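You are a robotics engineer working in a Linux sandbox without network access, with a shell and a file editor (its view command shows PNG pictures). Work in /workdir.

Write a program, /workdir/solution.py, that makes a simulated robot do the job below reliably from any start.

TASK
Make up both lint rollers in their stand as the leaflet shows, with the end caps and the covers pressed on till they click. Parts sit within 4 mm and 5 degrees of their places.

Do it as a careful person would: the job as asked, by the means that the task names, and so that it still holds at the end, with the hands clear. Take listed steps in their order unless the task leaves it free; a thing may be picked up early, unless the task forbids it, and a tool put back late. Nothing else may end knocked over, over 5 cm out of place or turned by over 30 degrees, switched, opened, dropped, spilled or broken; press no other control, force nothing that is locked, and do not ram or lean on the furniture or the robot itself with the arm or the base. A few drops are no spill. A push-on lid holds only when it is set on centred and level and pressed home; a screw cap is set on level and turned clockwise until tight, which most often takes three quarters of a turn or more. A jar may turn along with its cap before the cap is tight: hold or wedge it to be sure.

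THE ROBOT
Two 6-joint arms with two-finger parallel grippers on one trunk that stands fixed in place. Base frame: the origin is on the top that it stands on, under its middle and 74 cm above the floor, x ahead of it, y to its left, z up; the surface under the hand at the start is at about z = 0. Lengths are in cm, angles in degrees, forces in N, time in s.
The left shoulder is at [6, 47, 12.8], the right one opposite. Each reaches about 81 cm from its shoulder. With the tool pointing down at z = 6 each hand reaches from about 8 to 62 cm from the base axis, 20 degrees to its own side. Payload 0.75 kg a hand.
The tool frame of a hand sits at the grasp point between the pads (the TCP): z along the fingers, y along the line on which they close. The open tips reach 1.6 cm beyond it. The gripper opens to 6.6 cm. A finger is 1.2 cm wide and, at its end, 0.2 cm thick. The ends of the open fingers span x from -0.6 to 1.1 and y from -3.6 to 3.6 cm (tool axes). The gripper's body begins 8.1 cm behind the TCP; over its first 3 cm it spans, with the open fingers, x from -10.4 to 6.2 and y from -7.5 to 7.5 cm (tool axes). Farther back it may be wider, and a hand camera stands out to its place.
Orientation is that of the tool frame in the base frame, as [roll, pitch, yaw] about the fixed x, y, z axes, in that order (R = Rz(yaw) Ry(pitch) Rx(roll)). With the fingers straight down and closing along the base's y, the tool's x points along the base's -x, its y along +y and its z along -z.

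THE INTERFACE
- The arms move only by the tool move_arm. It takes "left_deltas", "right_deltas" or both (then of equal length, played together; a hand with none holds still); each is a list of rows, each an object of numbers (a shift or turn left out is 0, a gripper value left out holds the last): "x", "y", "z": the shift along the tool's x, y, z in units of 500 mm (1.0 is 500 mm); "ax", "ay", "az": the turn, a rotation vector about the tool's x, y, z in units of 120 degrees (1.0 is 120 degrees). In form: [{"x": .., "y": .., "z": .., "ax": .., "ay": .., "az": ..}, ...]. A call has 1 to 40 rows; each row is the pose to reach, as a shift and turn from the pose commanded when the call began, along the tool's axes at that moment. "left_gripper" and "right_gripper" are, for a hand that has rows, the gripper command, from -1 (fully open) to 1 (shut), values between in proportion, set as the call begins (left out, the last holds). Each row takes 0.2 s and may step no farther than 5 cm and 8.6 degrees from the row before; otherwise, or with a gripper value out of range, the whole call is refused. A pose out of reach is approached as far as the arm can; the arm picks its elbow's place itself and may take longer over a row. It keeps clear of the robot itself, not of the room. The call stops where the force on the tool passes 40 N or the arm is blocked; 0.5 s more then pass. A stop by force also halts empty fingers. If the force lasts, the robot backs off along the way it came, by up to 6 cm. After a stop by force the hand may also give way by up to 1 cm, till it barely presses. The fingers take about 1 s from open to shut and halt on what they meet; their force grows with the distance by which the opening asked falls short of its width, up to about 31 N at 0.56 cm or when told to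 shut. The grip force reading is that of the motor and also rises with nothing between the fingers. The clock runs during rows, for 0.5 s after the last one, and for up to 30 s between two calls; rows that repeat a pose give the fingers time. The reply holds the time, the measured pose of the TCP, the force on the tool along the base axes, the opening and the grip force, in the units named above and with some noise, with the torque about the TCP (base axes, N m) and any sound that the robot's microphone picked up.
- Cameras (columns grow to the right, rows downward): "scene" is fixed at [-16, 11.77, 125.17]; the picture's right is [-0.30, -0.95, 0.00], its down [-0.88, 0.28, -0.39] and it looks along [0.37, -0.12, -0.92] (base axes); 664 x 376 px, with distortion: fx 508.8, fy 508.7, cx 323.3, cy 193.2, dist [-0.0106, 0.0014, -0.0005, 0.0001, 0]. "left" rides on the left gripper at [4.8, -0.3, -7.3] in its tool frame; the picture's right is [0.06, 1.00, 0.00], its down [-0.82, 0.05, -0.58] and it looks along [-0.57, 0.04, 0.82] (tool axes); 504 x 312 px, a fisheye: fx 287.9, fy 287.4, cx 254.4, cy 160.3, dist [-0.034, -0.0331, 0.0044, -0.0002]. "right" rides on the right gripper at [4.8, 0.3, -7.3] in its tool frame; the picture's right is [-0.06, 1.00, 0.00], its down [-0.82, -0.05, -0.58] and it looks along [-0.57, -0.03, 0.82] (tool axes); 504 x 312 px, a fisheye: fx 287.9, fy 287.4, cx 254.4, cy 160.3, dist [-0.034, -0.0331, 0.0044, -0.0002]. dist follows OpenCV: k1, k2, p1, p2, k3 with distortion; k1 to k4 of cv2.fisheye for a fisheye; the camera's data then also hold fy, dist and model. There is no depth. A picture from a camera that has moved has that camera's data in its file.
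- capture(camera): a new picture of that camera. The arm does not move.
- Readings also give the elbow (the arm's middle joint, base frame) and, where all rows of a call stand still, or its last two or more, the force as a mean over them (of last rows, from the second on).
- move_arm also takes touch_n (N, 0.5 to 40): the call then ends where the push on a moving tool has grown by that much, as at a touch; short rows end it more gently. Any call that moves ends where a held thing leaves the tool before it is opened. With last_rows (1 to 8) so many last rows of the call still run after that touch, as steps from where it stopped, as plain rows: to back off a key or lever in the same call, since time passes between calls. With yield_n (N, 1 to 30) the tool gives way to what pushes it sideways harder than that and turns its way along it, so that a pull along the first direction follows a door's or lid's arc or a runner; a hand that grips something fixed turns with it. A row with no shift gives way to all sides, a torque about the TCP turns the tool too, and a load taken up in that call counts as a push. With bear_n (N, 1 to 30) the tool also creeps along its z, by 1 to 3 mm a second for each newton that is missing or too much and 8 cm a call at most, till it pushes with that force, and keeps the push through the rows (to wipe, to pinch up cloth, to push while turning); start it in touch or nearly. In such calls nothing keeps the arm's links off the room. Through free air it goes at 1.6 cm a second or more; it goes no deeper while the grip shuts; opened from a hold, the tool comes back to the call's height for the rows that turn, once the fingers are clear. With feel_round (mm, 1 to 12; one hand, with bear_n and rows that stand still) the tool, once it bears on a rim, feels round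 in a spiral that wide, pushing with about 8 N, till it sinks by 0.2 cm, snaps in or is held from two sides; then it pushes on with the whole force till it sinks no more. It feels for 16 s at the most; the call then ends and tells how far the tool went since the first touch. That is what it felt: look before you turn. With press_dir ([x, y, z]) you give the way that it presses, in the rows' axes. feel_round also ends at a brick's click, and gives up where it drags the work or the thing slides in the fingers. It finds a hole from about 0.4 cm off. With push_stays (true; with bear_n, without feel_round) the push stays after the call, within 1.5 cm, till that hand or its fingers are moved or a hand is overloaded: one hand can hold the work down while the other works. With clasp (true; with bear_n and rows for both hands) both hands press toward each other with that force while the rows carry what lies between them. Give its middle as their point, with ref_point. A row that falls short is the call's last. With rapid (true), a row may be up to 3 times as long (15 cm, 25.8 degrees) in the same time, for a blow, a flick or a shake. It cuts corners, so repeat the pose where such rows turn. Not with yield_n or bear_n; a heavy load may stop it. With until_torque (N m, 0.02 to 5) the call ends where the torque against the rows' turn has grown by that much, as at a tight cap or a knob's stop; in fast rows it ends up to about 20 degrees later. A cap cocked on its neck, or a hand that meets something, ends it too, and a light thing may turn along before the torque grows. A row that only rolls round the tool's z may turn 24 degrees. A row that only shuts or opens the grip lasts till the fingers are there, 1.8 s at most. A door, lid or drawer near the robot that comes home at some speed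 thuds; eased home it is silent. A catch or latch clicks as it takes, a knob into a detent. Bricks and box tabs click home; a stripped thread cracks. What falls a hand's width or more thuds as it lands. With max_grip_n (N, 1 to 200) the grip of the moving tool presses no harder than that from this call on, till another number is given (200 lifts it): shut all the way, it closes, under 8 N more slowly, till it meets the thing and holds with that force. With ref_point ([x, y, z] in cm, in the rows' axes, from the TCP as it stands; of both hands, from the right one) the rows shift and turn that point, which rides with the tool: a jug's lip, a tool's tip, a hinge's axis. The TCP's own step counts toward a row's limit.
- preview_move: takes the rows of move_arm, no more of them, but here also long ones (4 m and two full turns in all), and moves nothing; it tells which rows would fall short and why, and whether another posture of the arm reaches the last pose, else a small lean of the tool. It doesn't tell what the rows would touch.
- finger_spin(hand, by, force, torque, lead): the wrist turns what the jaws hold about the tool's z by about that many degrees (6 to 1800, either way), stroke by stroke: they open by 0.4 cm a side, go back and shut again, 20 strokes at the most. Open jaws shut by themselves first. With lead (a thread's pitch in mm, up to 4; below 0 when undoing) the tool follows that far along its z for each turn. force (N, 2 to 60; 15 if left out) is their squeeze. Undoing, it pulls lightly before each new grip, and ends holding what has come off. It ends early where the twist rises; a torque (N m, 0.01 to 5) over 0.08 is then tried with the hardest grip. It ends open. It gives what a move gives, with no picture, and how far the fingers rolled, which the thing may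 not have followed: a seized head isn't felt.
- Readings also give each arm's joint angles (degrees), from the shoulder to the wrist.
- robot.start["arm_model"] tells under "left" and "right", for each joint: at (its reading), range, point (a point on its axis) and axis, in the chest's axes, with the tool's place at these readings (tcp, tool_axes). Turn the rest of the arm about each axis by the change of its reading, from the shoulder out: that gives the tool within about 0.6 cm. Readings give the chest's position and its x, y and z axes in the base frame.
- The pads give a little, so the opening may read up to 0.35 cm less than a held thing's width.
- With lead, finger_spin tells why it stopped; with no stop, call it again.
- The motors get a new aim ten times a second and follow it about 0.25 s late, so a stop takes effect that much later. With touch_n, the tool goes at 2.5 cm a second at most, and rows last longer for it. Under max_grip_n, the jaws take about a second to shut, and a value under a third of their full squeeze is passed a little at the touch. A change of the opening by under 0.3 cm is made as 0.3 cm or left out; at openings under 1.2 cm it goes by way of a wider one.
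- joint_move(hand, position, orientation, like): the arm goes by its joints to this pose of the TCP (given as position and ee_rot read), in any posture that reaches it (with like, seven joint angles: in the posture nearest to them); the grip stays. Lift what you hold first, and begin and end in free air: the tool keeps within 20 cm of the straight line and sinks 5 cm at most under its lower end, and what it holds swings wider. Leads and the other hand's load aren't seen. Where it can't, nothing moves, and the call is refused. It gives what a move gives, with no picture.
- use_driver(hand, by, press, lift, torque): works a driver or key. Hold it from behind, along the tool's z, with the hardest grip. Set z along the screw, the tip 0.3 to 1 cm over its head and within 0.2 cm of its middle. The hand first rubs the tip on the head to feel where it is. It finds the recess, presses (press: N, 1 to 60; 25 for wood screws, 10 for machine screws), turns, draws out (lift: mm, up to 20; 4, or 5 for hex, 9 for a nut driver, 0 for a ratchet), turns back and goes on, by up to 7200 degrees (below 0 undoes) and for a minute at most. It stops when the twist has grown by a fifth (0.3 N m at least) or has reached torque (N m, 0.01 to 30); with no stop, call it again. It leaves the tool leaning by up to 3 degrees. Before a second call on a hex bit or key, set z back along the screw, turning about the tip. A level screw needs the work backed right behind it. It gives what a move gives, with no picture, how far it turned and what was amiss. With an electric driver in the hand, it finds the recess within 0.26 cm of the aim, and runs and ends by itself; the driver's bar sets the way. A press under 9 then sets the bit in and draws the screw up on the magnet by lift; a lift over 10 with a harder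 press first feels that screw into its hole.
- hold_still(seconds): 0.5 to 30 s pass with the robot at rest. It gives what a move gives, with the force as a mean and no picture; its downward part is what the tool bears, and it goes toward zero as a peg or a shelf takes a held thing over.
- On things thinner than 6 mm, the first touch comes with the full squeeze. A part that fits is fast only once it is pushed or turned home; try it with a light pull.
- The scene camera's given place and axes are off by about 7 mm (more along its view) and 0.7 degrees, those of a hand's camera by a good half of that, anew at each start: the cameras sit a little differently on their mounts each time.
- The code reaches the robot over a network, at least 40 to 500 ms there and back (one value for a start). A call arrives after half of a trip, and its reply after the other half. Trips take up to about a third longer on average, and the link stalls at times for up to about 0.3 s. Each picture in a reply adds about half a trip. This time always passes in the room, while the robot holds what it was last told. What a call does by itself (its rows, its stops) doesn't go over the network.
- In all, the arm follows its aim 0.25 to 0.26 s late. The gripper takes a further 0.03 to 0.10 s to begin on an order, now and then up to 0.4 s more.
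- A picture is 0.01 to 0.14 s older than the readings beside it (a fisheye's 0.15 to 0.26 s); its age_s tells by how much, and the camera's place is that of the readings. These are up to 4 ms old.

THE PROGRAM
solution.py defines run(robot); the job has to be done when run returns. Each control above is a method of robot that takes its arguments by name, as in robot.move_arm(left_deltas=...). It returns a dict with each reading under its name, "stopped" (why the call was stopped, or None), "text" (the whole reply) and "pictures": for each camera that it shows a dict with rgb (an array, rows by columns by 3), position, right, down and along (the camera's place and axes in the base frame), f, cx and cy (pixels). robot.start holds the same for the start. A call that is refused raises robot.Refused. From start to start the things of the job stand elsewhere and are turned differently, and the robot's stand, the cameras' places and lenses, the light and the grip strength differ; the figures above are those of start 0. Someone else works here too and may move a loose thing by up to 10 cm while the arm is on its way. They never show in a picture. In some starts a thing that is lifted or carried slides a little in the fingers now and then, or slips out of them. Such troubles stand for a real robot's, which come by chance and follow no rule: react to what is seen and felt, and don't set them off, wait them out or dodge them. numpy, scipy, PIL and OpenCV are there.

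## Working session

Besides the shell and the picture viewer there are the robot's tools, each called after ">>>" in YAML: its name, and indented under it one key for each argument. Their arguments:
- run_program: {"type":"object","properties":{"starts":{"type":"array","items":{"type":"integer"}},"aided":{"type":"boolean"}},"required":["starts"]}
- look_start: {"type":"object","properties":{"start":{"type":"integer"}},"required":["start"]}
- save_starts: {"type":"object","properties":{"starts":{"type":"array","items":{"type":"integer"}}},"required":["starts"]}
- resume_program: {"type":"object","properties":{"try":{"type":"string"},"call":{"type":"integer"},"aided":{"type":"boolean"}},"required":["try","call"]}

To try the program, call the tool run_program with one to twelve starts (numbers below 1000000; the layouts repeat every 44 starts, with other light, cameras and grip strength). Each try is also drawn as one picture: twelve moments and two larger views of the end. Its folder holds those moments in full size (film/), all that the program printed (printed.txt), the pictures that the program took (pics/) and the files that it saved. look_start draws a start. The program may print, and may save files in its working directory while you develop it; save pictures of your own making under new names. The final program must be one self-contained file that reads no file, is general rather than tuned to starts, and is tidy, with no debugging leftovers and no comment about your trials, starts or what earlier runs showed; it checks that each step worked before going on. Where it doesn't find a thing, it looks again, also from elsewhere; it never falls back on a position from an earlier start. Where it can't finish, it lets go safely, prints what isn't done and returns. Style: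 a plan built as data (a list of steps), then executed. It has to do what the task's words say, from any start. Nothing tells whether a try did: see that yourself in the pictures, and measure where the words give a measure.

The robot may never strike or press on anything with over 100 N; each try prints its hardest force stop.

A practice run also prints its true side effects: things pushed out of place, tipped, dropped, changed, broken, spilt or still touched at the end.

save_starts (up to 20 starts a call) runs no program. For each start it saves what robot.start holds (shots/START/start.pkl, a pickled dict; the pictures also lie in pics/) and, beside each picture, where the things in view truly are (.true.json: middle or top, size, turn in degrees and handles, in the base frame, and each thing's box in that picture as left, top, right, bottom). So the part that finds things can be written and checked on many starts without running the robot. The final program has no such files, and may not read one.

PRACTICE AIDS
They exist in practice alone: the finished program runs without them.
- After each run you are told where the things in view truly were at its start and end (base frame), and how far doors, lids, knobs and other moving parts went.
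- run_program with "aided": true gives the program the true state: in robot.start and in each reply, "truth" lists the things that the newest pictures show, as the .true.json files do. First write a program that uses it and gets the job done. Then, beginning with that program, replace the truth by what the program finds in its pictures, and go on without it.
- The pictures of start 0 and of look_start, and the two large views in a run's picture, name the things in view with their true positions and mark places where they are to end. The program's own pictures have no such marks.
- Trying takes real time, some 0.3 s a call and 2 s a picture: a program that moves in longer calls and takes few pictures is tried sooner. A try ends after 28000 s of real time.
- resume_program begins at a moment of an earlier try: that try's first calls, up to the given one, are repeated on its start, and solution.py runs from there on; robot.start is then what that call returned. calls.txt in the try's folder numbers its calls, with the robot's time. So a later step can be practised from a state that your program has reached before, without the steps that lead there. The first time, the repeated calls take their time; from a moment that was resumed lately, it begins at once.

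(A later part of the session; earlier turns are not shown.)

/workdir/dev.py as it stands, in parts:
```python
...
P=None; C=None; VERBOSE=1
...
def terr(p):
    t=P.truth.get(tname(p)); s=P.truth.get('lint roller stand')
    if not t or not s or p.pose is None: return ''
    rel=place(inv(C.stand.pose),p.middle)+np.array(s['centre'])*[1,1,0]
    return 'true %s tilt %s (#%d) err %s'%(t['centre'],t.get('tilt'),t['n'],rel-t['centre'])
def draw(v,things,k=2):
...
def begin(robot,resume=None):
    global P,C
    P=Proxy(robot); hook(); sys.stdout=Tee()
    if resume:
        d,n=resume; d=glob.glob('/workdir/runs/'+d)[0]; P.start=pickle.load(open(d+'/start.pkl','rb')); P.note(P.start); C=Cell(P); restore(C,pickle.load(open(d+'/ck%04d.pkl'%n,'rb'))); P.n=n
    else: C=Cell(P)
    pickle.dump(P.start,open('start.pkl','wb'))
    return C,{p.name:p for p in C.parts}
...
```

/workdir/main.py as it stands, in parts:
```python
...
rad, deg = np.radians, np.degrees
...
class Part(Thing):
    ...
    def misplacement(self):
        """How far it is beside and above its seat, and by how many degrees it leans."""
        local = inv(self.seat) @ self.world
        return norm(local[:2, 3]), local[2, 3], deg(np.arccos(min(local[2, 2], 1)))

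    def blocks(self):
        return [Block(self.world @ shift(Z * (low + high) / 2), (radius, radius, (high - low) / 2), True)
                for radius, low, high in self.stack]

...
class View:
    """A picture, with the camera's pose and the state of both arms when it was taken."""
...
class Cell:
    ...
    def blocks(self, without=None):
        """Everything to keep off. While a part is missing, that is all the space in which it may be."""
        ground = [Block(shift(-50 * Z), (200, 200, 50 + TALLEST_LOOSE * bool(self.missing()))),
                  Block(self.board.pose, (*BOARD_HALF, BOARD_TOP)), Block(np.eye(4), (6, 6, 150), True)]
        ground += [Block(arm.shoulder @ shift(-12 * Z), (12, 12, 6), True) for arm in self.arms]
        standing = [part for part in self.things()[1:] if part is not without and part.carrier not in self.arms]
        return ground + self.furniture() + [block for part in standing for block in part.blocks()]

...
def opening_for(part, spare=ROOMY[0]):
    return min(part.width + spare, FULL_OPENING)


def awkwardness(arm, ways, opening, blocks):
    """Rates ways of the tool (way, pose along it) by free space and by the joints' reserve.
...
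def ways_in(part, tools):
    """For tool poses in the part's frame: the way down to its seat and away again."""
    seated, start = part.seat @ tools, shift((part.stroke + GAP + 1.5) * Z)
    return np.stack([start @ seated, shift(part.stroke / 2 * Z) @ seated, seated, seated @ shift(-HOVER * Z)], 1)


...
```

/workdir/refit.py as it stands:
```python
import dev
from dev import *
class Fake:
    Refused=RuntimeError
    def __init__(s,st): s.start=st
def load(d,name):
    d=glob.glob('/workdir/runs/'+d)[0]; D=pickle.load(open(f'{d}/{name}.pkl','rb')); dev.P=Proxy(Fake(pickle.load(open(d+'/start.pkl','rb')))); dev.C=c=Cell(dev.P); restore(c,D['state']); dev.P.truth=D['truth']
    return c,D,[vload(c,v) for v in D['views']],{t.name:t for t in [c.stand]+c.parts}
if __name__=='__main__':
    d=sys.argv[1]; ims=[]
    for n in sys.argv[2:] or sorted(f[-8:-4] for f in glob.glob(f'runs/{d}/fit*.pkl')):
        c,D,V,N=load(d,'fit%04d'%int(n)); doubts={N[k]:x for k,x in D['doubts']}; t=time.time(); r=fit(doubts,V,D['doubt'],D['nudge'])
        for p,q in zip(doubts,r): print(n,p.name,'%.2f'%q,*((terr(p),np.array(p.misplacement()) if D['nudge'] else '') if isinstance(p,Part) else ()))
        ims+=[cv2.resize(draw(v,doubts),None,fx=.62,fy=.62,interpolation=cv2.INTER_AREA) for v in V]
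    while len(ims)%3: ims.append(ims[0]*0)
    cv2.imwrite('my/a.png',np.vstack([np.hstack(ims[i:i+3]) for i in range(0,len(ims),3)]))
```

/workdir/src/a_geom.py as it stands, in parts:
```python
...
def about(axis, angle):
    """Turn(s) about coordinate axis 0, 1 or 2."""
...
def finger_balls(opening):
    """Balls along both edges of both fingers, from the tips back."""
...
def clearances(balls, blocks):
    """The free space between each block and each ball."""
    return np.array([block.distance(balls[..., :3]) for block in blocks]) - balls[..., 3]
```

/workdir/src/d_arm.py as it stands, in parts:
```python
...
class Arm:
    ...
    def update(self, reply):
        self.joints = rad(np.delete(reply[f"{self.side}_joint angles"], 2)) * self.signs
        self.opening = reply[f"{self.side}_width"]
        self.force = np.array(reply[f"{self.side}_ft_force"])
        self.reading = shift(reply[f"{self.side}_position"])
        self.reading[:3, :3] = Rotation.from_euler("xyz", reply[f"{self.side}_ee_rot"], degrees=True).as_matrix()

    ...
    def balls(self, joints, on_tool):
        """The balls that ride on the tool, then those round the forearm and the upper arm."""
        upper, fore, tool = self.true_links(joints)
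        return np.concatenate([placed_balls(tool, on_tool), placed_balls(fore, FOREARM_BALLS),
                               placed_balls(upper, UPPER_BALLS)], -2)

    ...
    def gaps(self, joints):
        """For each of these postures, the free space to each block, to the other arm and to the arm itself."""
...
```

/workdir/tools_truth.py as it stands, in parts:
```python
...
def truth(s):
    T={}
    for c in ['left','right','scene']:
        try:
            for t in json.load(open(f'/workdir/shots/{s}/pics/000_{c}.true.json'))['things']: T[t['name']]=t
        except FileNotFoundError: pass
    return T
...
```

```bash
cd /workdir && python3 rep.py '023*' | grep -v "found no way there" | cut -c1-190
```

```text
## runs/023_start60
  #321 inhand small roll shift [1.77 0.05 0.82] turn [-0.3  -3.82  0.38]
Could not set the large cover in its place: the large cover did not go on.
  #562 inhand large cover shift [-1.57  0.07  0.52] turn [ 0.14 -1.62  0.45]
   clicks 30 26 24 27
## runs/023_start61
  #467 inhand small cap shift [ 0.08  0.01 -0.21] turn [-2.45  5.9   1.14]
  #518 fit large cover 0.07 moved 0.57 cm 8.3 deg true [35.3, -17.2, 3.4] tilt 90 (#518) err [ 0.5  -3.81  0.05] mis 
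Could not set the large cover in its place: the large cover is not where it was.
Could not set the small cover in its place: the small cover is not where it was.
  #699 inhand small cover shift [ 0.37  0.13 -0.27] turn [ 0.35 -5.63  1.31]
   clicks 28 17 21 19
## runs/023_start62
  #476 inhand small cap shift [ 0.39  0.07 -0.19] turn [ -7.35 -59.95   2.16]
  #493 inhand small cap shift [ 0.06 -0.14 -0.  ] turn [5.13 0.36 3.59]
Could not set the small cover in its place: the small cover is not where it was.
   clicks 21 28 25 18
## runs/023_start63
  #221 inhand small handle shift [ 0.29  0.01 -0.05] turn [-0.09  6.4  -0.32]
  #575 inhand large cover shift [ 0.34  0.08 -0.85] turn [ 0.    1.68 -0.99]
   clicks 22 27 29 25
## runs/023_start64
  #236 fit large roll 0.39 moved 1.50 cm 0.2 deg true [18.4, -15.3, 5.8] tilt 0 (#236) err [-1.5  -0.08 -0.07] mis 
  #239 fit large roll 0.41 moved 0.65 cm 0.3 deg true [18.4, -15.3, 5.8] tilt 0 (#239) err [-0.88  0.01 -0.24] mis 
  #263 inhand large roll shift [-0.71  0.03  0.81] turn [ 0.19  1.3  -0.71]
  #512 fit large cover 0.07 moved 0.57 cm 0.7 deg true [31.9, -22.9, 3.4] tilt 90 (#512) err [3.71 2.89 0.05] mis 
Could not set the large cover in its place: the large cover is not where it was.
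  #536 fit large cover 0.20 moved 0.32 cm 0.7 deg true [31.9, -22.9, 3.4] tilt 90 (#536) err [ 0.41 -0.52 -0.05] mis 
   clicks 24 16 8 24
## runs/023_start65
  #513 fit large cover 0.18 moved 1.70 cm 6.3 deg true [45.0, -11.7, 3.4] tilt 90 (#513) err [ 1.05  0.43 -0.05] mis 
Could not set the large cover in its place: the large cover is not where it was.
  #539 fit large cover 0.28 moved 0.23 cm 0.5 deg true [45.0, -11.7, 3.4] tilt 90 (#539) err [ 0.12  0.44 -0.25] mis 
   clicks 23 25 25 25
## runs/023_start67
Could not set the small handle in its place: the small handle did not go on.
  #570 fit large cover 0.13 moved 0.81 cm 7.1 deg true [38.0, -16.9, 3.4] tilt 90 (#570) err [-2.3  -3.6  -0.02] mis 
Could not set the large cover in its place: the large cover is not where it was.
Could not set the small cover in its place: the small cover is not where it was.
   clicks 29 30 23 19
## runs/023_start68
Could not set the large roll in its place: the large roll did not go on.
  #540 fit large cover 0.08 moved 0.02 cm 7.8 deg true [50.4, 18.4, 2.6] tilt 90 (#540) err [-5.67  0.62  0.73] mis 
Could not set the large cover in its place: the large cover is not where it was.
Could not set the small cover in its place: the small cover is not where it was.
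   clicks 16 12 20 20
## runs/023_start69
Could not set the small handle in its place: the small handle did not go on.
     small handle MISSING
     small handle MISSING
     small handle MISSING
     small handle MISSING
     small handle MISSING
Could not set the small handle in its place: the small handle cannot be put in as it is held.
     small handle MISSING
     small handle MISSING
     small handle MISSING
     small handle MISSING
     small handle MISSING
   clicks 34 19 14 10
## runs/023_start70
  #539 fit large cover 0.21 moved 2.17 cm 12.3 deg true [36.9, -18.7, 3.4] tilt 90 (#539) err [ 2.89 -1.44 -0.05] mis 
Could not set the large cover in its place: the large cover is not where it was.
   clicks 13 20 21 26
## runs/023_start71
     large roll MISSING
  #486 inhand small cap shift [ 0.08 -0.02 -0.23] turn [-2.5   7.05 -1.16]
Could not set the small cap in its place: the small cap cannot be put in as it is held.
Could not set the small cap in its place: the small cap is not where it was.
  #654 fit large cover 0.03 moved 1.49 cm 9.2 deg true [43.1, -10.4, 3.4] tilt 90 (#654) err [-2.67 -3.08  0.01] mis 
Could not set the large cover in its place: the large cover is not where it was.
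   clicks 24 30 17 12
## runs/023_start72
  #534 fit large cover 0.07 moved 2.91 cm 3.3 deg true [39.5, 8.7, 3.4] tilt 90 (#534) err [ 1.75 -4.12 -0.05] mis 
Could not set the large cover in its place: the large cover is not where it was.
Could not set the small cover in its place: the small cover is not where it was.
  #782 covered True tint 1.00 of 16 top off [0.39 0.12] true [30.1, 3.8, 17.4] tilt 0 (#782) err [ 0.23  0.06 -0.01]
   clicks 18 11 26 12
```

```bash
cd /workdir && sed -n '/begin set the small handle/,/begin set the large roll/p' runs/023_start69/log.txt | grep -v refused | cut -c1-170 | head -190
```

```text
== #172 t=208 begin set the small handle in its place
  grasp left h 12.9 pitch 15 cam under tool z [-0.25 -0.   -0.97] open 4.0 0.2 s
  #180 fit small handle 0.54 moved 0.13 cm 0.1 deg true [31.3, 10.9, 4.2] tilt 90 (#180) err [-0.13 -0.04 -0.04] mis 
  #180 fit small handle 0.17 moved 0.69 cm 0.1 deg true [31.3, 10.9, 4.2] tilt 90 (#180) err [ 2.68 -0.03 -0.03] mis 
  #180 fit small handle 0.50 moved 1.78 cm 0.1 deg true [31.3, 10.9, 4.2] tilt 90 (#180) err [-0.23 -0.05 -0.04] mis 
  #180 fit small handle 0.15 moved 0.14 cm 1.1 deg true [31.3, 10.9, 4.2] tilt 90 (#180) err [ 3.88 -0.08 -0.02] mis 
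  #180 fit small handle 0.35 moved 0.80 cm 0.2 deg true [31.3, 10.9, 4.2] tilt 90 (#180) err [-3.21 -0.06 -0.07] mis 
  #181 slide reach [-0.94 -0.02 -3.35] left [-0.15 -0.04 -0.08] 0.3 deg F [ 1.6 -1.2  3.6] w 4.03
  #183 fit small handle 0.57 moved 0.07 cm 0.2 deg true [31.3, 10.9, 4.2] tilt 90 (#183) err [-0.08 -0.02 -0.07] mis 
  #184 slide creep [-0.25 -0.04 -0.87] left [-0.03  0.02  0.03] 0.3 deg F [-3.   4.   1.4] w 4.03
  #185 slide creep [-0.26 -0.01 -0.86] left [-0.04  0.   -0.16] 0.2 deg F [0.5 0.5 4.4] w 4.03
  #186 slide creep [-0.24  0.   -0.87] left [-0.02  0.1  -0.04] 0.1 deg F [ 1.3 -1.5  4. ] w 4.03
  #187 slide creep [-0.24  0.06 -0.87] left [ 0.09 -0.09  0.04] 0.2 deg F [ 1.5 -1.1  4. ] w 4.03
  #189 slide take [0. 0. 7.] left [-0.03 -0.02  0.47] 0.3 deg F [-0.5  0.1 -6. ] w 1.83
  #207 inhand small handle shift [-0.15 -0.02 -0.13] turn [ 0.03  0.11 -0.1 ]
  #207 fit small handle 0.58 moved 0.05 cm 0.1 deg true [30.1, -10.6, 17.7] tilt 1 (#207) err [-0.08  0.02  0.03] mis [0.34 6.46 0.45]
  #207 fit stand 0.72 moved 0.13 cm 0.2 deg
  #208 slide reach [ 0.07 -0.23 -1.53] left [-0.1   0.03 -0.75] 1.0 deg F [ 0.9 -1.5  3.3] w 1.83
  #209 slide reach [-0.1   0.03 -0.75] left [ 0.04 -0.01 -0.02] 0.2 deg F [ 0.8 -1.6  2.9] w 1.83
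  #210 slide creep [ 0.02 -0.01 -0.4 ] left [ 0.07 -0.01 -0.05] 0.2 deg F [-0.2 -1.1  3.5] w 1.83
  #211 slide creep [ 0.05 -0.01 -0.4 ] left [ 0.02  0.05 -0.06] 0.3 deg F [-0.2 -1.2  3.3] w 1.83
  #212 slide creep [ 0.03  0.03 -0.4 ] left [ 0.01  0.01 -0.43] 0.8 deg F [ 0.6 -2.1  6. ] w 1.83
  #213 slide creep [ 0.02  0.02 -0.4 ] left [-0.12 -0.07 -0.36] 1.3 deg F [-1.1  1.7  8.4] w 1.83
  #214 slide close_work [0.  0.  1.2] left [-0.06 -0.05  1.23] 1.8 deg F [ 0.7  0.3 -5.3] w 1.83
Could not set the small handle in its place: the small handle did not go on.
== #214 t=268 begin set the small handle in its place
  #231 inhand small handle shift [ 0.01  0.02 -0.06] turn [-0.09 -0.03  0.32]
  #231 fit small handle 0.66 moved 0.01 cm 0.1 deg true [30.2, -10.7, 17.9] tilt 0 (#231) err [-0.1   0.01  0.05] mis [0.14 6.68 0.16]
  #231 fit stand 0.74 moved 0.08 cm 0.2 deg
  #232 slide reach [-0.01 -0.14 -1.76] left [-0.04  0.13 -0.47] 0.4 deg F [ 0.5 -1.5  3.5] w 1.83
  #233 slide reach [-0.04  0.13 -0.47] left [-0.04 -0.05  0.09] 0.2 deg F [ 1.4 -0.4  4.2] w 1.83
  #234 slide creep [-0.02 -0.03 -0.4 ] left [-0.   -0.02  0.02] 0.1 deg F [ 1.3 -2.3  3.6] w 1.83
  #235 slide creep [-0.01 -0.02 -0.4 ] left [ 0.01  0.03 -0.03] 0.2 deg F [ 2.3 -1.9  3.1] w 1.83
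  #236 slide creep [ 0.    0.01 -0.4 ] left [ 0.06 -0.01 -0.35] 0.8 deg F [-0.4  3.4  6.2] w 1.83
  #237 slide creep [ 0.04  0.   -0.4 ] left [ 0.08  0.09 -0.44] 0.7 deg F [-0.4 -0.6  7.7] w 1.83
  #238 slide close_work [0.  0.  1.3] left [0.01 0.   1.43] 1.7 deg F [-1.4 -0.9 -4.8] w 1.83
Could not set the small handle in its place: the small handle did not go on.
  #246 slide creep [ 0.   -0.02 -0.5 ] left [ 0.02  0.05 -0.08] 0.4 deg F [ 1.9 -1.4  2.9] w 1.83
  #247 slide creep [ 0.01  0.02 -0.5 ] left [-0.03  0.02  0.02] 0.1 deg F [ 2.7 -2.   3.6] w 1.83
  #248 slide creep [-0.01  0.02 -0.5 ] left [-0.01 -0.01 -0.04] 0.2 deg F [ 1.9 -1.9  4.1] w 1.83
  #249 slide creep [-0.01 -0.   -0.5 ] left [ 0.01 -0.04  0.19] 0.3 deg F [ 3.3 -2.6  4. ] w 1.83
  #250 slide creep [ 0.   -0.03 -0.5 ] left [-0.03 -0.   -0.2 ] 0.3 deg F [ 2.  -2.2  3.7] w 1.83
  #251 slide creep [-0.02 -0.01 -0.5 ] left [ 0.07 -0.02  0.16] 0.4 deg F [-2.   1.7  1.8] w 1.83
  #252 slide creep [ 0.04 -0.02 -0.5 ] left [-0.02 -0.02 -0.12] 0.1 deg F [ 1.8 -1.5  3.3] w 1.83
  #253 slide creep [ 0.   -0.02 -0.5 ] left [-0.03  0.    0.12] 0.1 deg F [ 2.8 -2.   3.8] w 1.83
  #254 slide creep [-0.02 -0.01 -0.5 ] left [-0.01  0.01 -0.14] 0.1 deg F [ 1.1 -0.3  3.5] w 1.83
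  #255 slide creep [-0.01  0.   -0.5 ] left [ 0.01 -0.03 -0.  ] 0.1 deg F [ 1.8 -1.9  3.7] w 1.83
  #256 slide creep [-0.   -0.02 -0.5 ] left [-0.05  0.04  0.01] 0.1 deg F [ 2.4 -1.4  4.9] w 1.83
  #257 slide creep [-0.03  0.02 -0.5 ] left [ 0.04 -0.02  0.02] 0.1 deg F [ 0.5 -0.5  4.1] w 1.83
  #258 slide creep [ 0.01 -0.01 -0.5 ] left [-0.04  0.03  0.02] 0.1 deg F [ 2.8 -2.3  3.8] w 1.83
  #259 slide creep [-0.02  0.02 -0.46] left [ 0.03 -0.    0.02] 0.1 deg F [ 3.4 -1.4  7.5] w 1.83
  #261 slide let_go [ 1.78 -0.01  6.77] left [0.12 0.1  0.41] 0.7 deg F [-3.4  3.1 -5.2] w 4.03
== #261 t=328 begin set the small handle in its place
  #274 identify 3 views 1 s
     small handle MISSING
  #288 identify 6 views 2 s
     small handle MISSING
  #301 identify 9 views 2 s
     small handle MISSING
  #317 identify 12 views 2 s
     small handle MISSING
  #335 identify 15 views 2 s
     small handle MISSING
  #347 identify 18 views 1 s
     small handle [31.39 11.02  4.16] axis [ 1.  0. -0.] true [31.3, 10.9, 4.2] tilt 90 (#347) err [-0.05  0.01  0.04]
  grasp left h 12.9 pitch 15 cam under tool z [-0.26 -0.   -0.97] open 4.0 0.2 s
  #354 fit small handle 0.54 moved 0.11 cm 0.1 deg true [31.3, 10.9, 4.2] tilt 90 (#354) err [-0.16  0.02  0.02] mis 
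  #354 fit small handle 0.16 moved 0.67 cm 0.3 deg true [31.3, 10.9, 4.2] tilt 90 (#354) err [2.62 0.03 0.02] mis 
  #354 fit small handle 0.47 moved 1.72 cm 0.3 deg true [31.3, 10.9, 4.2] tilt 90 (#354) err [-0.33  0.01  0.05] mis 
  #354 fit small handle 0.16 moved 0.08 cm 1.3 deg true [31.3, 10.9, 4.2] tilt 90 (#354) err [ 3.87 -0.01  0.02] mis 
  #354 fit small handle 0.32 moved 0.76 cm 0.3 deg true [31.3, 10.9, 4.2] tilt 90 (#354) err [-3.29  0.01  0.03] mis 
  #355 slide reach [-1.05 -0.05 -3.35] left [0.01 0.   0.03] 0.1 deg F [ 5.2 -3.   2.5] w 4.0
  #357 fit small handle 0.60 moved 0.06 cm 0.2 deg true [31.3, 10.9, 4.2] tilt 90 (#357) err [-0.1   0.03 -0.  ] mis 
  #358 slide creep [-0.19  0.   -0.88] left [-0.04  0.   -0.16] 0.2 deg F [ 2.2 -1.8  4.4] w 4.0
  #359 slide creep [-0.22  0.   -0.87] left [-0.07  0.01 -0.  ] 0.2 deg F [ 2.4 -1.2  3.8] w 4.0
  #360 slide creep [-0.27  0.01 -0.86] left [0.06 0.02 0.03] 0.2 deg F [ 2.5 -1.3  3.5] w 4.0
  #361 slide creep [-0.22  0.01 -0.87] left [ 0.03  0.01 -0.03] 0.3 deg F [ 1.7 -0.6  4.3] w 4.0
  #363 slide take [0. 0. 7.] left [0.03 0.02 0.39] 0.4 deg F [-0.9 -0.4 -5.6] w 1.8
  #377 inhand small handle shift [-0.02 -0.02 -0.16] turn [-0.   -0.69  0.  ]
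  #377 fit small handle 0.58 moved 0.02 cm 0.1 deg true [29.9, -10.6, 17.9] tilt 1 (#377) err [-0.02 -0.06 -0.  ] mis [0.21 6.63 0.52]
  #377 fit stand 0.74 moved 0.04 cm 0.1 deg
  #378 slide reach [ 0.23 -0.2  -1.7 ] left [ 0.02  0.05 -0.43] 0.3 deg F [-1.4 -0.5  2.3] w 1.8
  #379 slide reach [ 0.02  0.05 -0.43] left [0.01 0.03 0.05] 0.2 deg F [ 0.  -1.1  2.4] w 1.8
  #380 slide creep [ 0.    0.02 -0.4 ] left [ 0.03 -0.04 -0.05] 0.1 deg F [-0.4 -1.7  3.1] w 1.8
  #381 slide creep [ 0.02 -0.01 -0.4 ] left [-0.08 -0.05 -0.03] 0.2 deg F [0.2 1.2 3.4] w 1.8
  #382 slide creep [-0.04 -0.04 -0.4 ] left [-0.09 -0.   -0.38] 0.8 deg F [ 1.2 -0.6  5.3] w 1.8
  #383 slide creep [-0.07 -0.02 -0.4 ] left [-0.06  0.05 -0.4 ] 1.0 deg F [ 0.7 -1.3  8.2] w 1.8
  #384 slide close_work [0.   0.   1.24] left [0.11 0.04 1.22] 1.5 deg F [-1.4  0.3 -5.2] w 1.8
Could not set the small handle in its place: the small handle did not go on.
== #384 t=485 begin set the small handle in its place
Could not set the small handle in its place: the small handle cannot be put in as it is held.
  #391 slide creep [ 0.    0.02 -0.5 ] left [-0.02 -0.12  0.06] 0.3 deg F [ 0.7 -1.4  4. ] w 1.8
  #392 slide creep [-0.01 -0.07 -0.5 ] left [-0.03  0.03 -0.08] 0.1 deg F [ 1.4 -2.4  4.1] w 1.8
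  #393 slide creep [-0.02 -0.01 -0.5 ] left [0.04 0.   0.06] 0.1 deg F [ 1.7 -1.6  4.5] w 1.8
  #394 slide creep [ 0.01 -0.   -0.5 ] left [-0.02  0.07 -0.06] 0.2 deg F [ 1.4 -2.1  3.7] w 1.8
  #395 slide creep [-0.01  0.04 -0.5 ] left [-0.    0.   -0.02] 0.1 deg F [ 1.8 -1.7  4.1] w 1.8
  #396 slide creep [-0.    0.02 -0.5 ] left [ 0.02 -0.01  0.04] 0.3 deg F [ 1.2 -2.   2.3] w 1.8
  #397 slide creep [ 0.01 -0.   -0.5 ] left [ 0.05 -0.05  0.02] 0.1 deg F [ 0.9 -1.9  4. ] w 1.8
  #398 slide creep [ 0.03 -0.03 -0.5 ] left [ 0.    0.01 -0.09] 0.2 deg F [ 1.6 -1.6  3.3] w 1.8
  #399 slide creep [ 0.01 -0.01 -0.5 ] left [ 0.05 -0.12  0.32] 0.8 deg F [-3.7  4.8  1.4] w 1.8
  #400 slide creep [ 0.04 -0.07 -0.5 ] left [-0.14  0.06 -0.2 ] 0.3 deg F [ 1.3 -1.9  3.1] w 1.8
  #401 slide creep [-0.07  0.01 -0.5 ] left [ 0.01  0.07 -0.07] 0.1 deg F [ 1.6 -1.9  3.3] w 1.8
  #402 slide creep [-0.02  0.04 -0.5 ] left [0.01 0.01 0.02] 0.2 deg F [ 2.1 -1.9  3.7] w 1.8
  #403 slide creep [-0.01  0.02 -0.5 ] left [ 0.01 -0.04  0.02] 0.3 deg F [ 1.5 -2.   4. ] w 1.8
  #404 slide creep [ 0.01 -0.01 -0.47] left [ 0.02 -0.04  0.01] 0.2 deg F [-6.1  6.4  3.7] w 1.8
  #406 slide let_go [ 1.87 -0.03  6.75] left [0.07 0.09 0.25] 0.3 deg F [-5.5  4.9 -3.8] w 4.0
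== #406 t=518 begin set the small handle in its place
  #422 identify 3 views 1 s
     small handle MISSING
  #433 identify 6 views 2 s
     small handle MISSING
  #444 identify 9 views 2 s
     small handle MISSING
  #457 identify 12 views 2 s
     small handle MISSING
  #468 identify 15 views 2 s
     small handle MISSING
  #482 identify 18 views 1 s
     small handle [31.3  11.06  4.13] axis [ 1. -0.  0.] true [31.3, 11.0, 4.2] tilt 90 (#482) err [-0.15 -0.05  0.02]
  grasp left h 12.9 pitch 15 cam under tool z [-0.26  0.   -0.97] open 4.0 0.2 s
  #487 fit small handle 0.49 moved 0.08 cm 0.2 deg true [31.3, 11.0, 4.2] tilt 90 (#487) err [-0.22 -0.06  0.  ] mis 
  #487 fit small handle 0.20 moved 0.58 cm 0.1 deg true [31.3, 11.0, 4.2] tilt 90 (#487) err [ 2.43 -0.05  0.01] mis 
  #487 fit small handle 0.51 moved 1.84 cm 0.2 deg true [31.3, 11.0, 4.2] tilt 90 (#487) err [-0.31 -0.05  0.02] mis 
  #487 fit small handle 0.13 moved 0.03 cm 0.9 deg true [31.3, 11.0, 4.2] tilt 90 (#487) err [ 3.84 -0.1   0.02] mis 
  #487 fit small handle 0.34 moved 0.78 cm 0.3 deg true [31.3, 11.0, 4.2] tilt 90 (#487) err [-3.37 -0.05 -0.02] mis 
  #488 slide reach [-1.   -0.08 -3.36] left [-0.06  0.04 -0.  ] 0.2 deg F [ 6.  -6.8  2.4] w 4.0
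  #490 fit small handle 0.64 moved 0.09 cm 0.2 deg true [31.3, 11.0, 4.2] tilt 90 (#490) err [-0.14 -0.05 -0.03] mis 
  #491 slide creep [-0.15  0.04 -0.89] left [-0.03  0.05 -0.09] 0.3 deg F [ 2.1 -1.4  3.5] w 4.0
  #492 slide creep [-0.2   0.04 -0.88] left [-0.07 -0.06 -0.06] 0.3 deg F [ 1.7 -1.   4. ] w 4.0
  #493 slide creep [-0.25 -0.02 -0.86] left [-0.01  0.02 -0.  ] 0.2 deg F [ 2.6 -1.2  4.3] w 4.0
  #494 slide creep [-0.25  0.   -0.87] left [-0.04 -0.09 -0.  ] 0.3 deg F [ 2.  -1.4  3.9] w 4.0
  #496 slide take [0. 0. 7.] left [0.   0.02 0.49] 0.7 deg F [-0.2  0.9 -7.7] w 1.83
  #512 inhand small handle shift [-0.06  0.01 -0.09] turn [ 0.01 -0.35 -0.04]
  #512 fit small handle 0.54 moved 0.03 cm 0.1 deg true [30.2, -10.8, 18.3] tilt 1 (#512) err [-0.05 -0.   -0.  ] mis [0.1  7.03 0.71]
  #512 fit stand 0.71 moved 0.07 cm 0.1 deg
  #513 slide reach [-0.05 -0.07 -2.09] left [-0.05 -0.08 -0.06] 0.3 deg F [0.7 4.1 1.5] w 1.83
  #514 slide creep [-0.03 -0.05 -0.4 ] left [ 0.05  0.02 -0.13] 0.4 deg F [ 1.5 -1.2  4.3] w 1.83
  #515 slide creep [ 0.02 -0.01 -0.4 ] left [0.03 0.04 0.04] 0.1 deg F [ 0.8 -1.5  2.8] w 1.83
  #516 slide creep [ 0.03  0.02 -0.4 ] left [ 0.02 -0.04  0.  ] 0.3 deg F [-0.3  2.3  2.7] w 1.83
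  #517 slide creep [ 0.02 -0.01 -0.4 ] left [ 0.05  0.05 -0.39] 0.6 deg F [0.1 0.1 5.5] w 1.83
  #518 slide creep [ 0.04  0.02 -0.4 ] left [ 0.05  0.08 -0.37] 1.8 deg F [-0.7 -4.2  9.9] w 1.83
  #519 slide close_work [0.   0.   1.66] left [-0.04 -0.11  1.51] 2.5 deg F [-0.4 -0.7 -6. ] w 1.83
Could not set the small handle in its place: the small handle did not go on.
== #519 t=657 begin set the small handle in its place
  #532 inhand small handle shift [ 0.01 -0.02  0.02] turn [-0.03  0.04  0.11]
  #532 fit small handle 0.54 moved 0.02 cm 0.1 deg true [30.3, -10.8, 18.4] tilt 1 (#532) err [-0.09 -0.01  0.01] mis [0.13 7.14 0.45]
  #532 fit stand 0.76 moved 0.05 cm 0.1 deg
  #533 slide reach [-0.11 -0.05 -2.21] left [ 0.05 -0.12  0.05] 0.3 deg F [-0.1 -2.   3.5] w 1.83
  #534 slide creep [ 0.03 -0.07 -0.4 ] left [ 0.03 -0.01  0.1 ] 0.2 deg F [0.3 0.9 3.3] w 1.83
  #535 slide creep [ 0.03 -0.04 -0.4 ] left [ 0.04  0.07 -0.04] 0.3 deg F [ 1.4 -1.5  3.8] w 1.83
  #536 slide creep [ 0.03  0.03 -0.4 ] left [0.04 0.07 0.01] 0.2 deg F [ 0.4 -1.5  3.8] w 1.83
  #537 slide creep [ 0.04  0.05 -0.4 ] left [ 0.09 -0.   -0.01] 0.2 deg F [ 0.9 -1.7  3.8] w 1.83
  #538 slide creep [ 0.07  0.02 -0.4 ] left [ 0.01 -0.11 -0.01] 0.4 deg F [-0.6  2.8  2.5] w 1.83
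  #539 slide creep [ 0.03 -0.06 -0.4 ] left [-0.02  0.01  0.12] 0.3 deg F [-0.4  2.6  2.3] w 1.8
  #540 slide creep [ 0.   -0.02 -0.4 ] left [ 0.03  0.07 -0.17] 0.4 deg F [ 0.5 -1.3  3.7] w 1.8
  #541 slide creep [ 0.02  0.04 -0.4 ] left [-0.02  0.05  0.02] 0.1 deg F [-0.5 -1.7  3.9] w 1.8
  #542 slide creep [-0.    0.05 -0.4 ] left [-0.02 -0.05  0.07] 0.1 deg F [-0.9  2.   3. ] w 1.8
  #543 slide creep [-0.01 -0.01 -0.4 ] left [-0.05 -0.02 -0.07] 0.3 deg F [-0.7 -0.1  3.3] w 1.8
  #544 slide creep [-0.04 -0.02 -0.4 ] left [-0.05 -0.02 -0.04] 0.3 deg F [ 0.4 -1.9  3.1] w 1.8
  #545 slide creep [-0.05 -0.02 -0.25] left [-0.02 -0.02  0.02] 0.2 deg F [ 0.9 -1.2  3.3] w 1.8
  #547 slide let_go [-5.2   4.31  1.85] left [0.07 0.12 0.25] 0.4 deg F [  1.6 -11.1  -2.8] w 4.03
  #552 fit small handle 0.58 moved 0.05 cm 0.9 deg true [30.1, -10.9, 11.3] tilt 0 (#552) err [0.01 0.02 0.04] mis [0.18 0.08 0.86]
  #552 fit stand 0.77 moved 0.05 cm 0.2 deg
== #552 t=692 begin set the large roll in its place
```

```bash
cd /workdir && sed -n 205,216p runs/023_start69/calls.txt | cut -c1-200; cat > solution.py <<'E'
import sys; sys.path.insert(0,'/workdir')
import dev,pickle
from dev import *
def run(robot):
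    st=robot.start
    c,N=dev.begin(robot,('023_start69',214)); 
    for a in c.arms: a.update(st)
    p=N['small handle']
    vs=[View(dev.P.capture(camera=a.side)['pictures'][a.side],a) for a in c.arms]
    print('LEFT',terr(p),np.array(p.misplacement()),dev.P.truth['small roller handle'],dev.P.truth['large roller handle'])
    print('LEFT',c.arms[0].tool,deg(c.arms[0].joints),deg(c.arms[0].aim))
    print('LEFT',c.arms[0].gaps(np.array([c.arms[0].joints]*2))[0])
    cv2.imwrite('/workdir/my/a.png',np.vstack([draw(v,[p,c.stand]) for v in vs]))
    cv2.imwrite('/workdir/my/b.png',dev.P.capture(camera='scene')['pictures']['scene']['rgb'][...,::-1])
E
```

```text
205 258.4 s capture
206 259.5 s hold_still
207 259.6 s capture
208 261.8 s move_arm
209 262.9 s move_arm
210 263.9 s move_arm
211 264.9 s move_arm
212 265.9 s move_arm
213 266.9 s move_arm
214 268.1 s move_arm
215 269.9 s joint_move
216 271.4 s joint_move
```

>>> resume_program:
  try: "023_start69"
  call: 213
  aided: true

```text
start 69: the program ran to its end; ended at 267 s after 3 calls; force stops 0; side effects: lint small handle is still touched; lint large handle is still touched; lint small handle does not stay where it was left; picture: runs/024_start69/film.png
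truly, at the start (base frame, cm): large roller handle middle [32.3, 20.9, 4.2], turned -90.0 degrees; large sticky roll middle [18.3, -14.4, 5.8], turned -48.0 degrees; small roller handle middle [31.3, 10.9, 4.2], turned -90.0 degrees; small sticky roll middle [18.4, -29.6, 4.8], turned -177.0 degrees; large end cap middle [47.5, 3.1, 1.6], turned -169.0 degrees; large roller cover middle [40.4, 3.4, 3.4], turned 145.0 degrees; small end cap middle [45.3, -21.6, 1.6], turned -122.0 degrees; small roller cover middle [42.9, -38.9, 2.9], turned 153.0 degrees; lint roller stand middle [29.5, -6.0, 3.3], turned -90.0 degrees; lint roller board middle [32.5, -6.0, 2.2], turned -90.0 degrees; lint roller leaflet middle [62.0, -6.0, 13.3], turned -90.0 degrees
truly, at the end (base frame, cm): large roller handle middle [30.2, -1.3, 12.3], turned -118.0 degrees; large sticky roll middle [18.3, -14.4, 5.8], turned -48.0 degrees; small roller handle middle [30.2, -10.8, 14.5], turned -129.0 degrees; small sticky roll middle [18.4, -29.6, 4.8], turned -177.0 degrees; large end cap middle [47.5, 3.1, 1.6], turned -169.0 degrees; large roller cover middle [40.4, 3.4, 3.4], turned 150.0 degrees; small end cap middle [45.3, -21.6, 1.6], turned -122.0 degrees; small roller cover middle [42.5, -38.9, 2.9], turned 176.0 degrees; lint roller stand middle [29.5, -6.0, 3.3], turned -90.0 degrees; lint roller board middle [32.5, -6.0, 2.2], turned -90.0 degrees; lint roller leaflet middle [62.0, -6.0, 13.3], turned -90.0 degrees
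LEFT true [30.3, -10.8, 14.5] tilt 0 (#216) err [-0.11  0.02  0.06] [0.08 3.29 0.1 ] {'name': 'small roller handle', 'centre': [30.3, -10.8, 14.5], 'size': [4.3, 4.3, 18.6], 'yaw': -129.0, 'tilt': 0, 'foot_top_z': [5.2, 23.8], 'n': 216} {'name': 'large roller 
LEFT [[ -0.2    0.64   0.74  29.97]
LEFT [ 4.85  4.05  5.47  9.32 28.57 22.2   3.02 22.08 24.9  15.47 18.14  6.5  -0.78  6.64  4.8   0.04  7.25 19.72 20.37  9.97 19.19 16.64 24.25 25.1   2.74  9.6 ]
```

View /workdir/my/a.png

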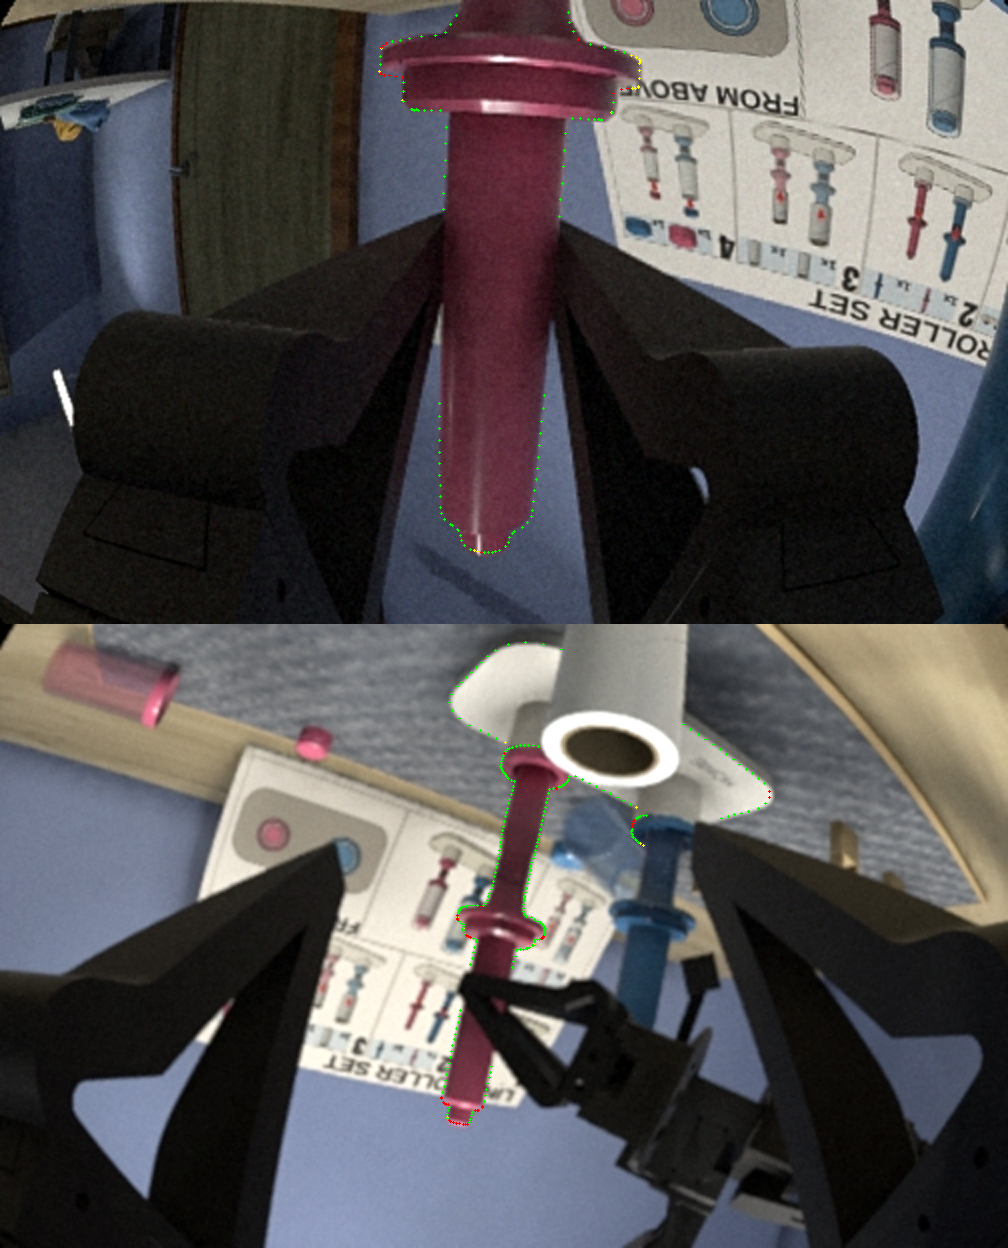

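View /workdir/my/b.png

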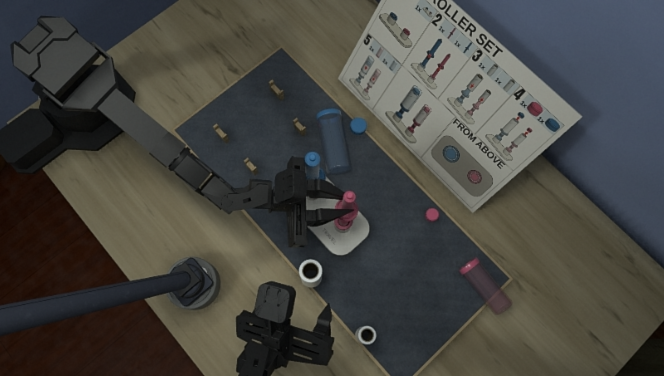

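```bash
cd /workdir && cat runs/024_start69/log.txt | cut -c1-250; cat > t29.py <<'E'
from refit import *
c,D,V,N=load('023_start69','fit0207'); p=N['small handle']; arm=p.carrier
print(N['large handle'].world, p.pose)
tools = about(2, rad(np.arange(0, 360, 10))) @ inv(p.pose)
W=ways_in(p,tools)
for a in c.arms:
  cost,post=awkwardness(a,W,opening_for(p),c.blocks())
  for k in np.flatnonzero(np.isfinite(cost)):
    b=a.balls(post[k],np.vstack([finger_balls(4),HAND_BALLS])); cl=clearances(b,c.blocks()).min(-1)
    print(a.side,'%.0f'%deg(np.arctan2(*W[k,0,1::-1,2])),'%.2f'%cost[k],cl.min(0),cl.argmin(0),deg(post[k,2]))
E
python3 t29.py
```

```text
LEFT true [30.3, -10.8, 14.5] tilt 0 (#216) err [-0.11  0.02  0.06] [0.08 3.29 0.1 ] {'name': 'small roller handle', 'centre': [30.3, -10.8, 14.5], 'size': [4.3, 4.3, 18.6], 'yaw': -129.0, 'tilt': 0, 'foot_top_z': [5.2, 23.8], 'n': 216} {'name': 'lar
LEFT [[ -0.2    0.64   0.74  29.97]
 [  0.17   0.77  -0.62 -10.35]
 [ -0.97  -0.    -0.26  17.92]
 [  0.     0.     0.     1.  ]] [-78.1  27.5  89.2 -81.9 -37.8  66.6] [-78.15  24.29  87.55 -84.33 -37.25  69.64]
LEFT [ 4.85  4.05  5.47  9.32 28.57 22.2   3.02 22.08 24.9  15.47 18.14  6.5  -0.78  6.64  4.8   0.04  7.25 19.72 20.37  9.97 19.19 16.64 24.25 25.1   2.74  9.6 ]
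[[ 1.   -0.   -0.   30.17]
 [ 0.    1.   -0.   -1.06]
 [ 0.    0.    1.    1.86]
 [ 0.    0.    0.    1.  ]] [[-0.26  0.   -0.97 12.15]
 [-0.    1.    0.   -0.05]
 [ 0.97  0.   -0.26  3.78]
 [ 0.    0.    0.    1.  ]]
left -40 2.80 [0.64 0.08 0.09 1.92] [15 15 15  2] [-78.27  30.38  91.42 -75.2  -38.94  58.34]
right 0 1.69 [4.78 2.19 0.99 1.48] [15 16 16  2] [ 82.46  16.5  115.62 -82.1   75.64 130.43]
right 30 1.62 [5.73 1.81 0.35 2.94] [15 16 16 16] [ 74.37   3.09 135.97  64.36 -49.31 -37.09]
right 40 0.52 [5.85 2.72 1.74 3.82] [15 16 16 16] [ 68.34  -0.08 140.23  45.34 -41.52 -27.3 ]
right 50 0.32 [6.05 4.07 3.11 4.15] [15 16 16 16] [ 60.78  -1.96 142.62  19.75 -36.07 -11.73]
right 60 0.40 [6.33 4.83 3.39 4.8 ] [15 16 16 20] [ 52.5   -2.18 142.89 -10.25 -35.4    7.91]
right 70 0.06 [6.66 5.33 3.86 5.62] [15 16 16 20] [ 44.67  -0.69 141.   -37.36 -39.9   24.88]
right 80 0.00 [7.04 6.08 4.86 7.48] [15 16 16 20] [ 38.21   2.2  137.16 -57.87 -47.34  35.93]
right 90 0.00 [7.44 6.99 5.95 8.05] [15 16 16 20] [  33.53    6.06  131.75  107.03   56.94 -137.38]
right 100 0.00 [7.07 7.07 6.33 9.37] [15 15 14 20] [  30.55   10.5   125.12   95.51   65.37 -133.15]
right 110 0.00 [ 6.7   6.7   5.98 10.17] [15 15 14  4] [  29.     15.28  117.58   86.43   73.68 -130.25]
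right 120 0.00 [6.37 6.37 5.67 9.88] [15 15 14  4] [  28.6    20.27  109.33   79.13   81.93 -128.15]
right 130 0.00 [6.1  6.1  5.39 8.89] [15 15 14  5] [  29.07   25.39  100.51   73.19   90.18 -126.57]
right 140 0.35 [5.89 5.89 5.18 5.74] [15 15 14  5] [  30.21   30.64   91.21   68.35   98.51 -125.36]
```

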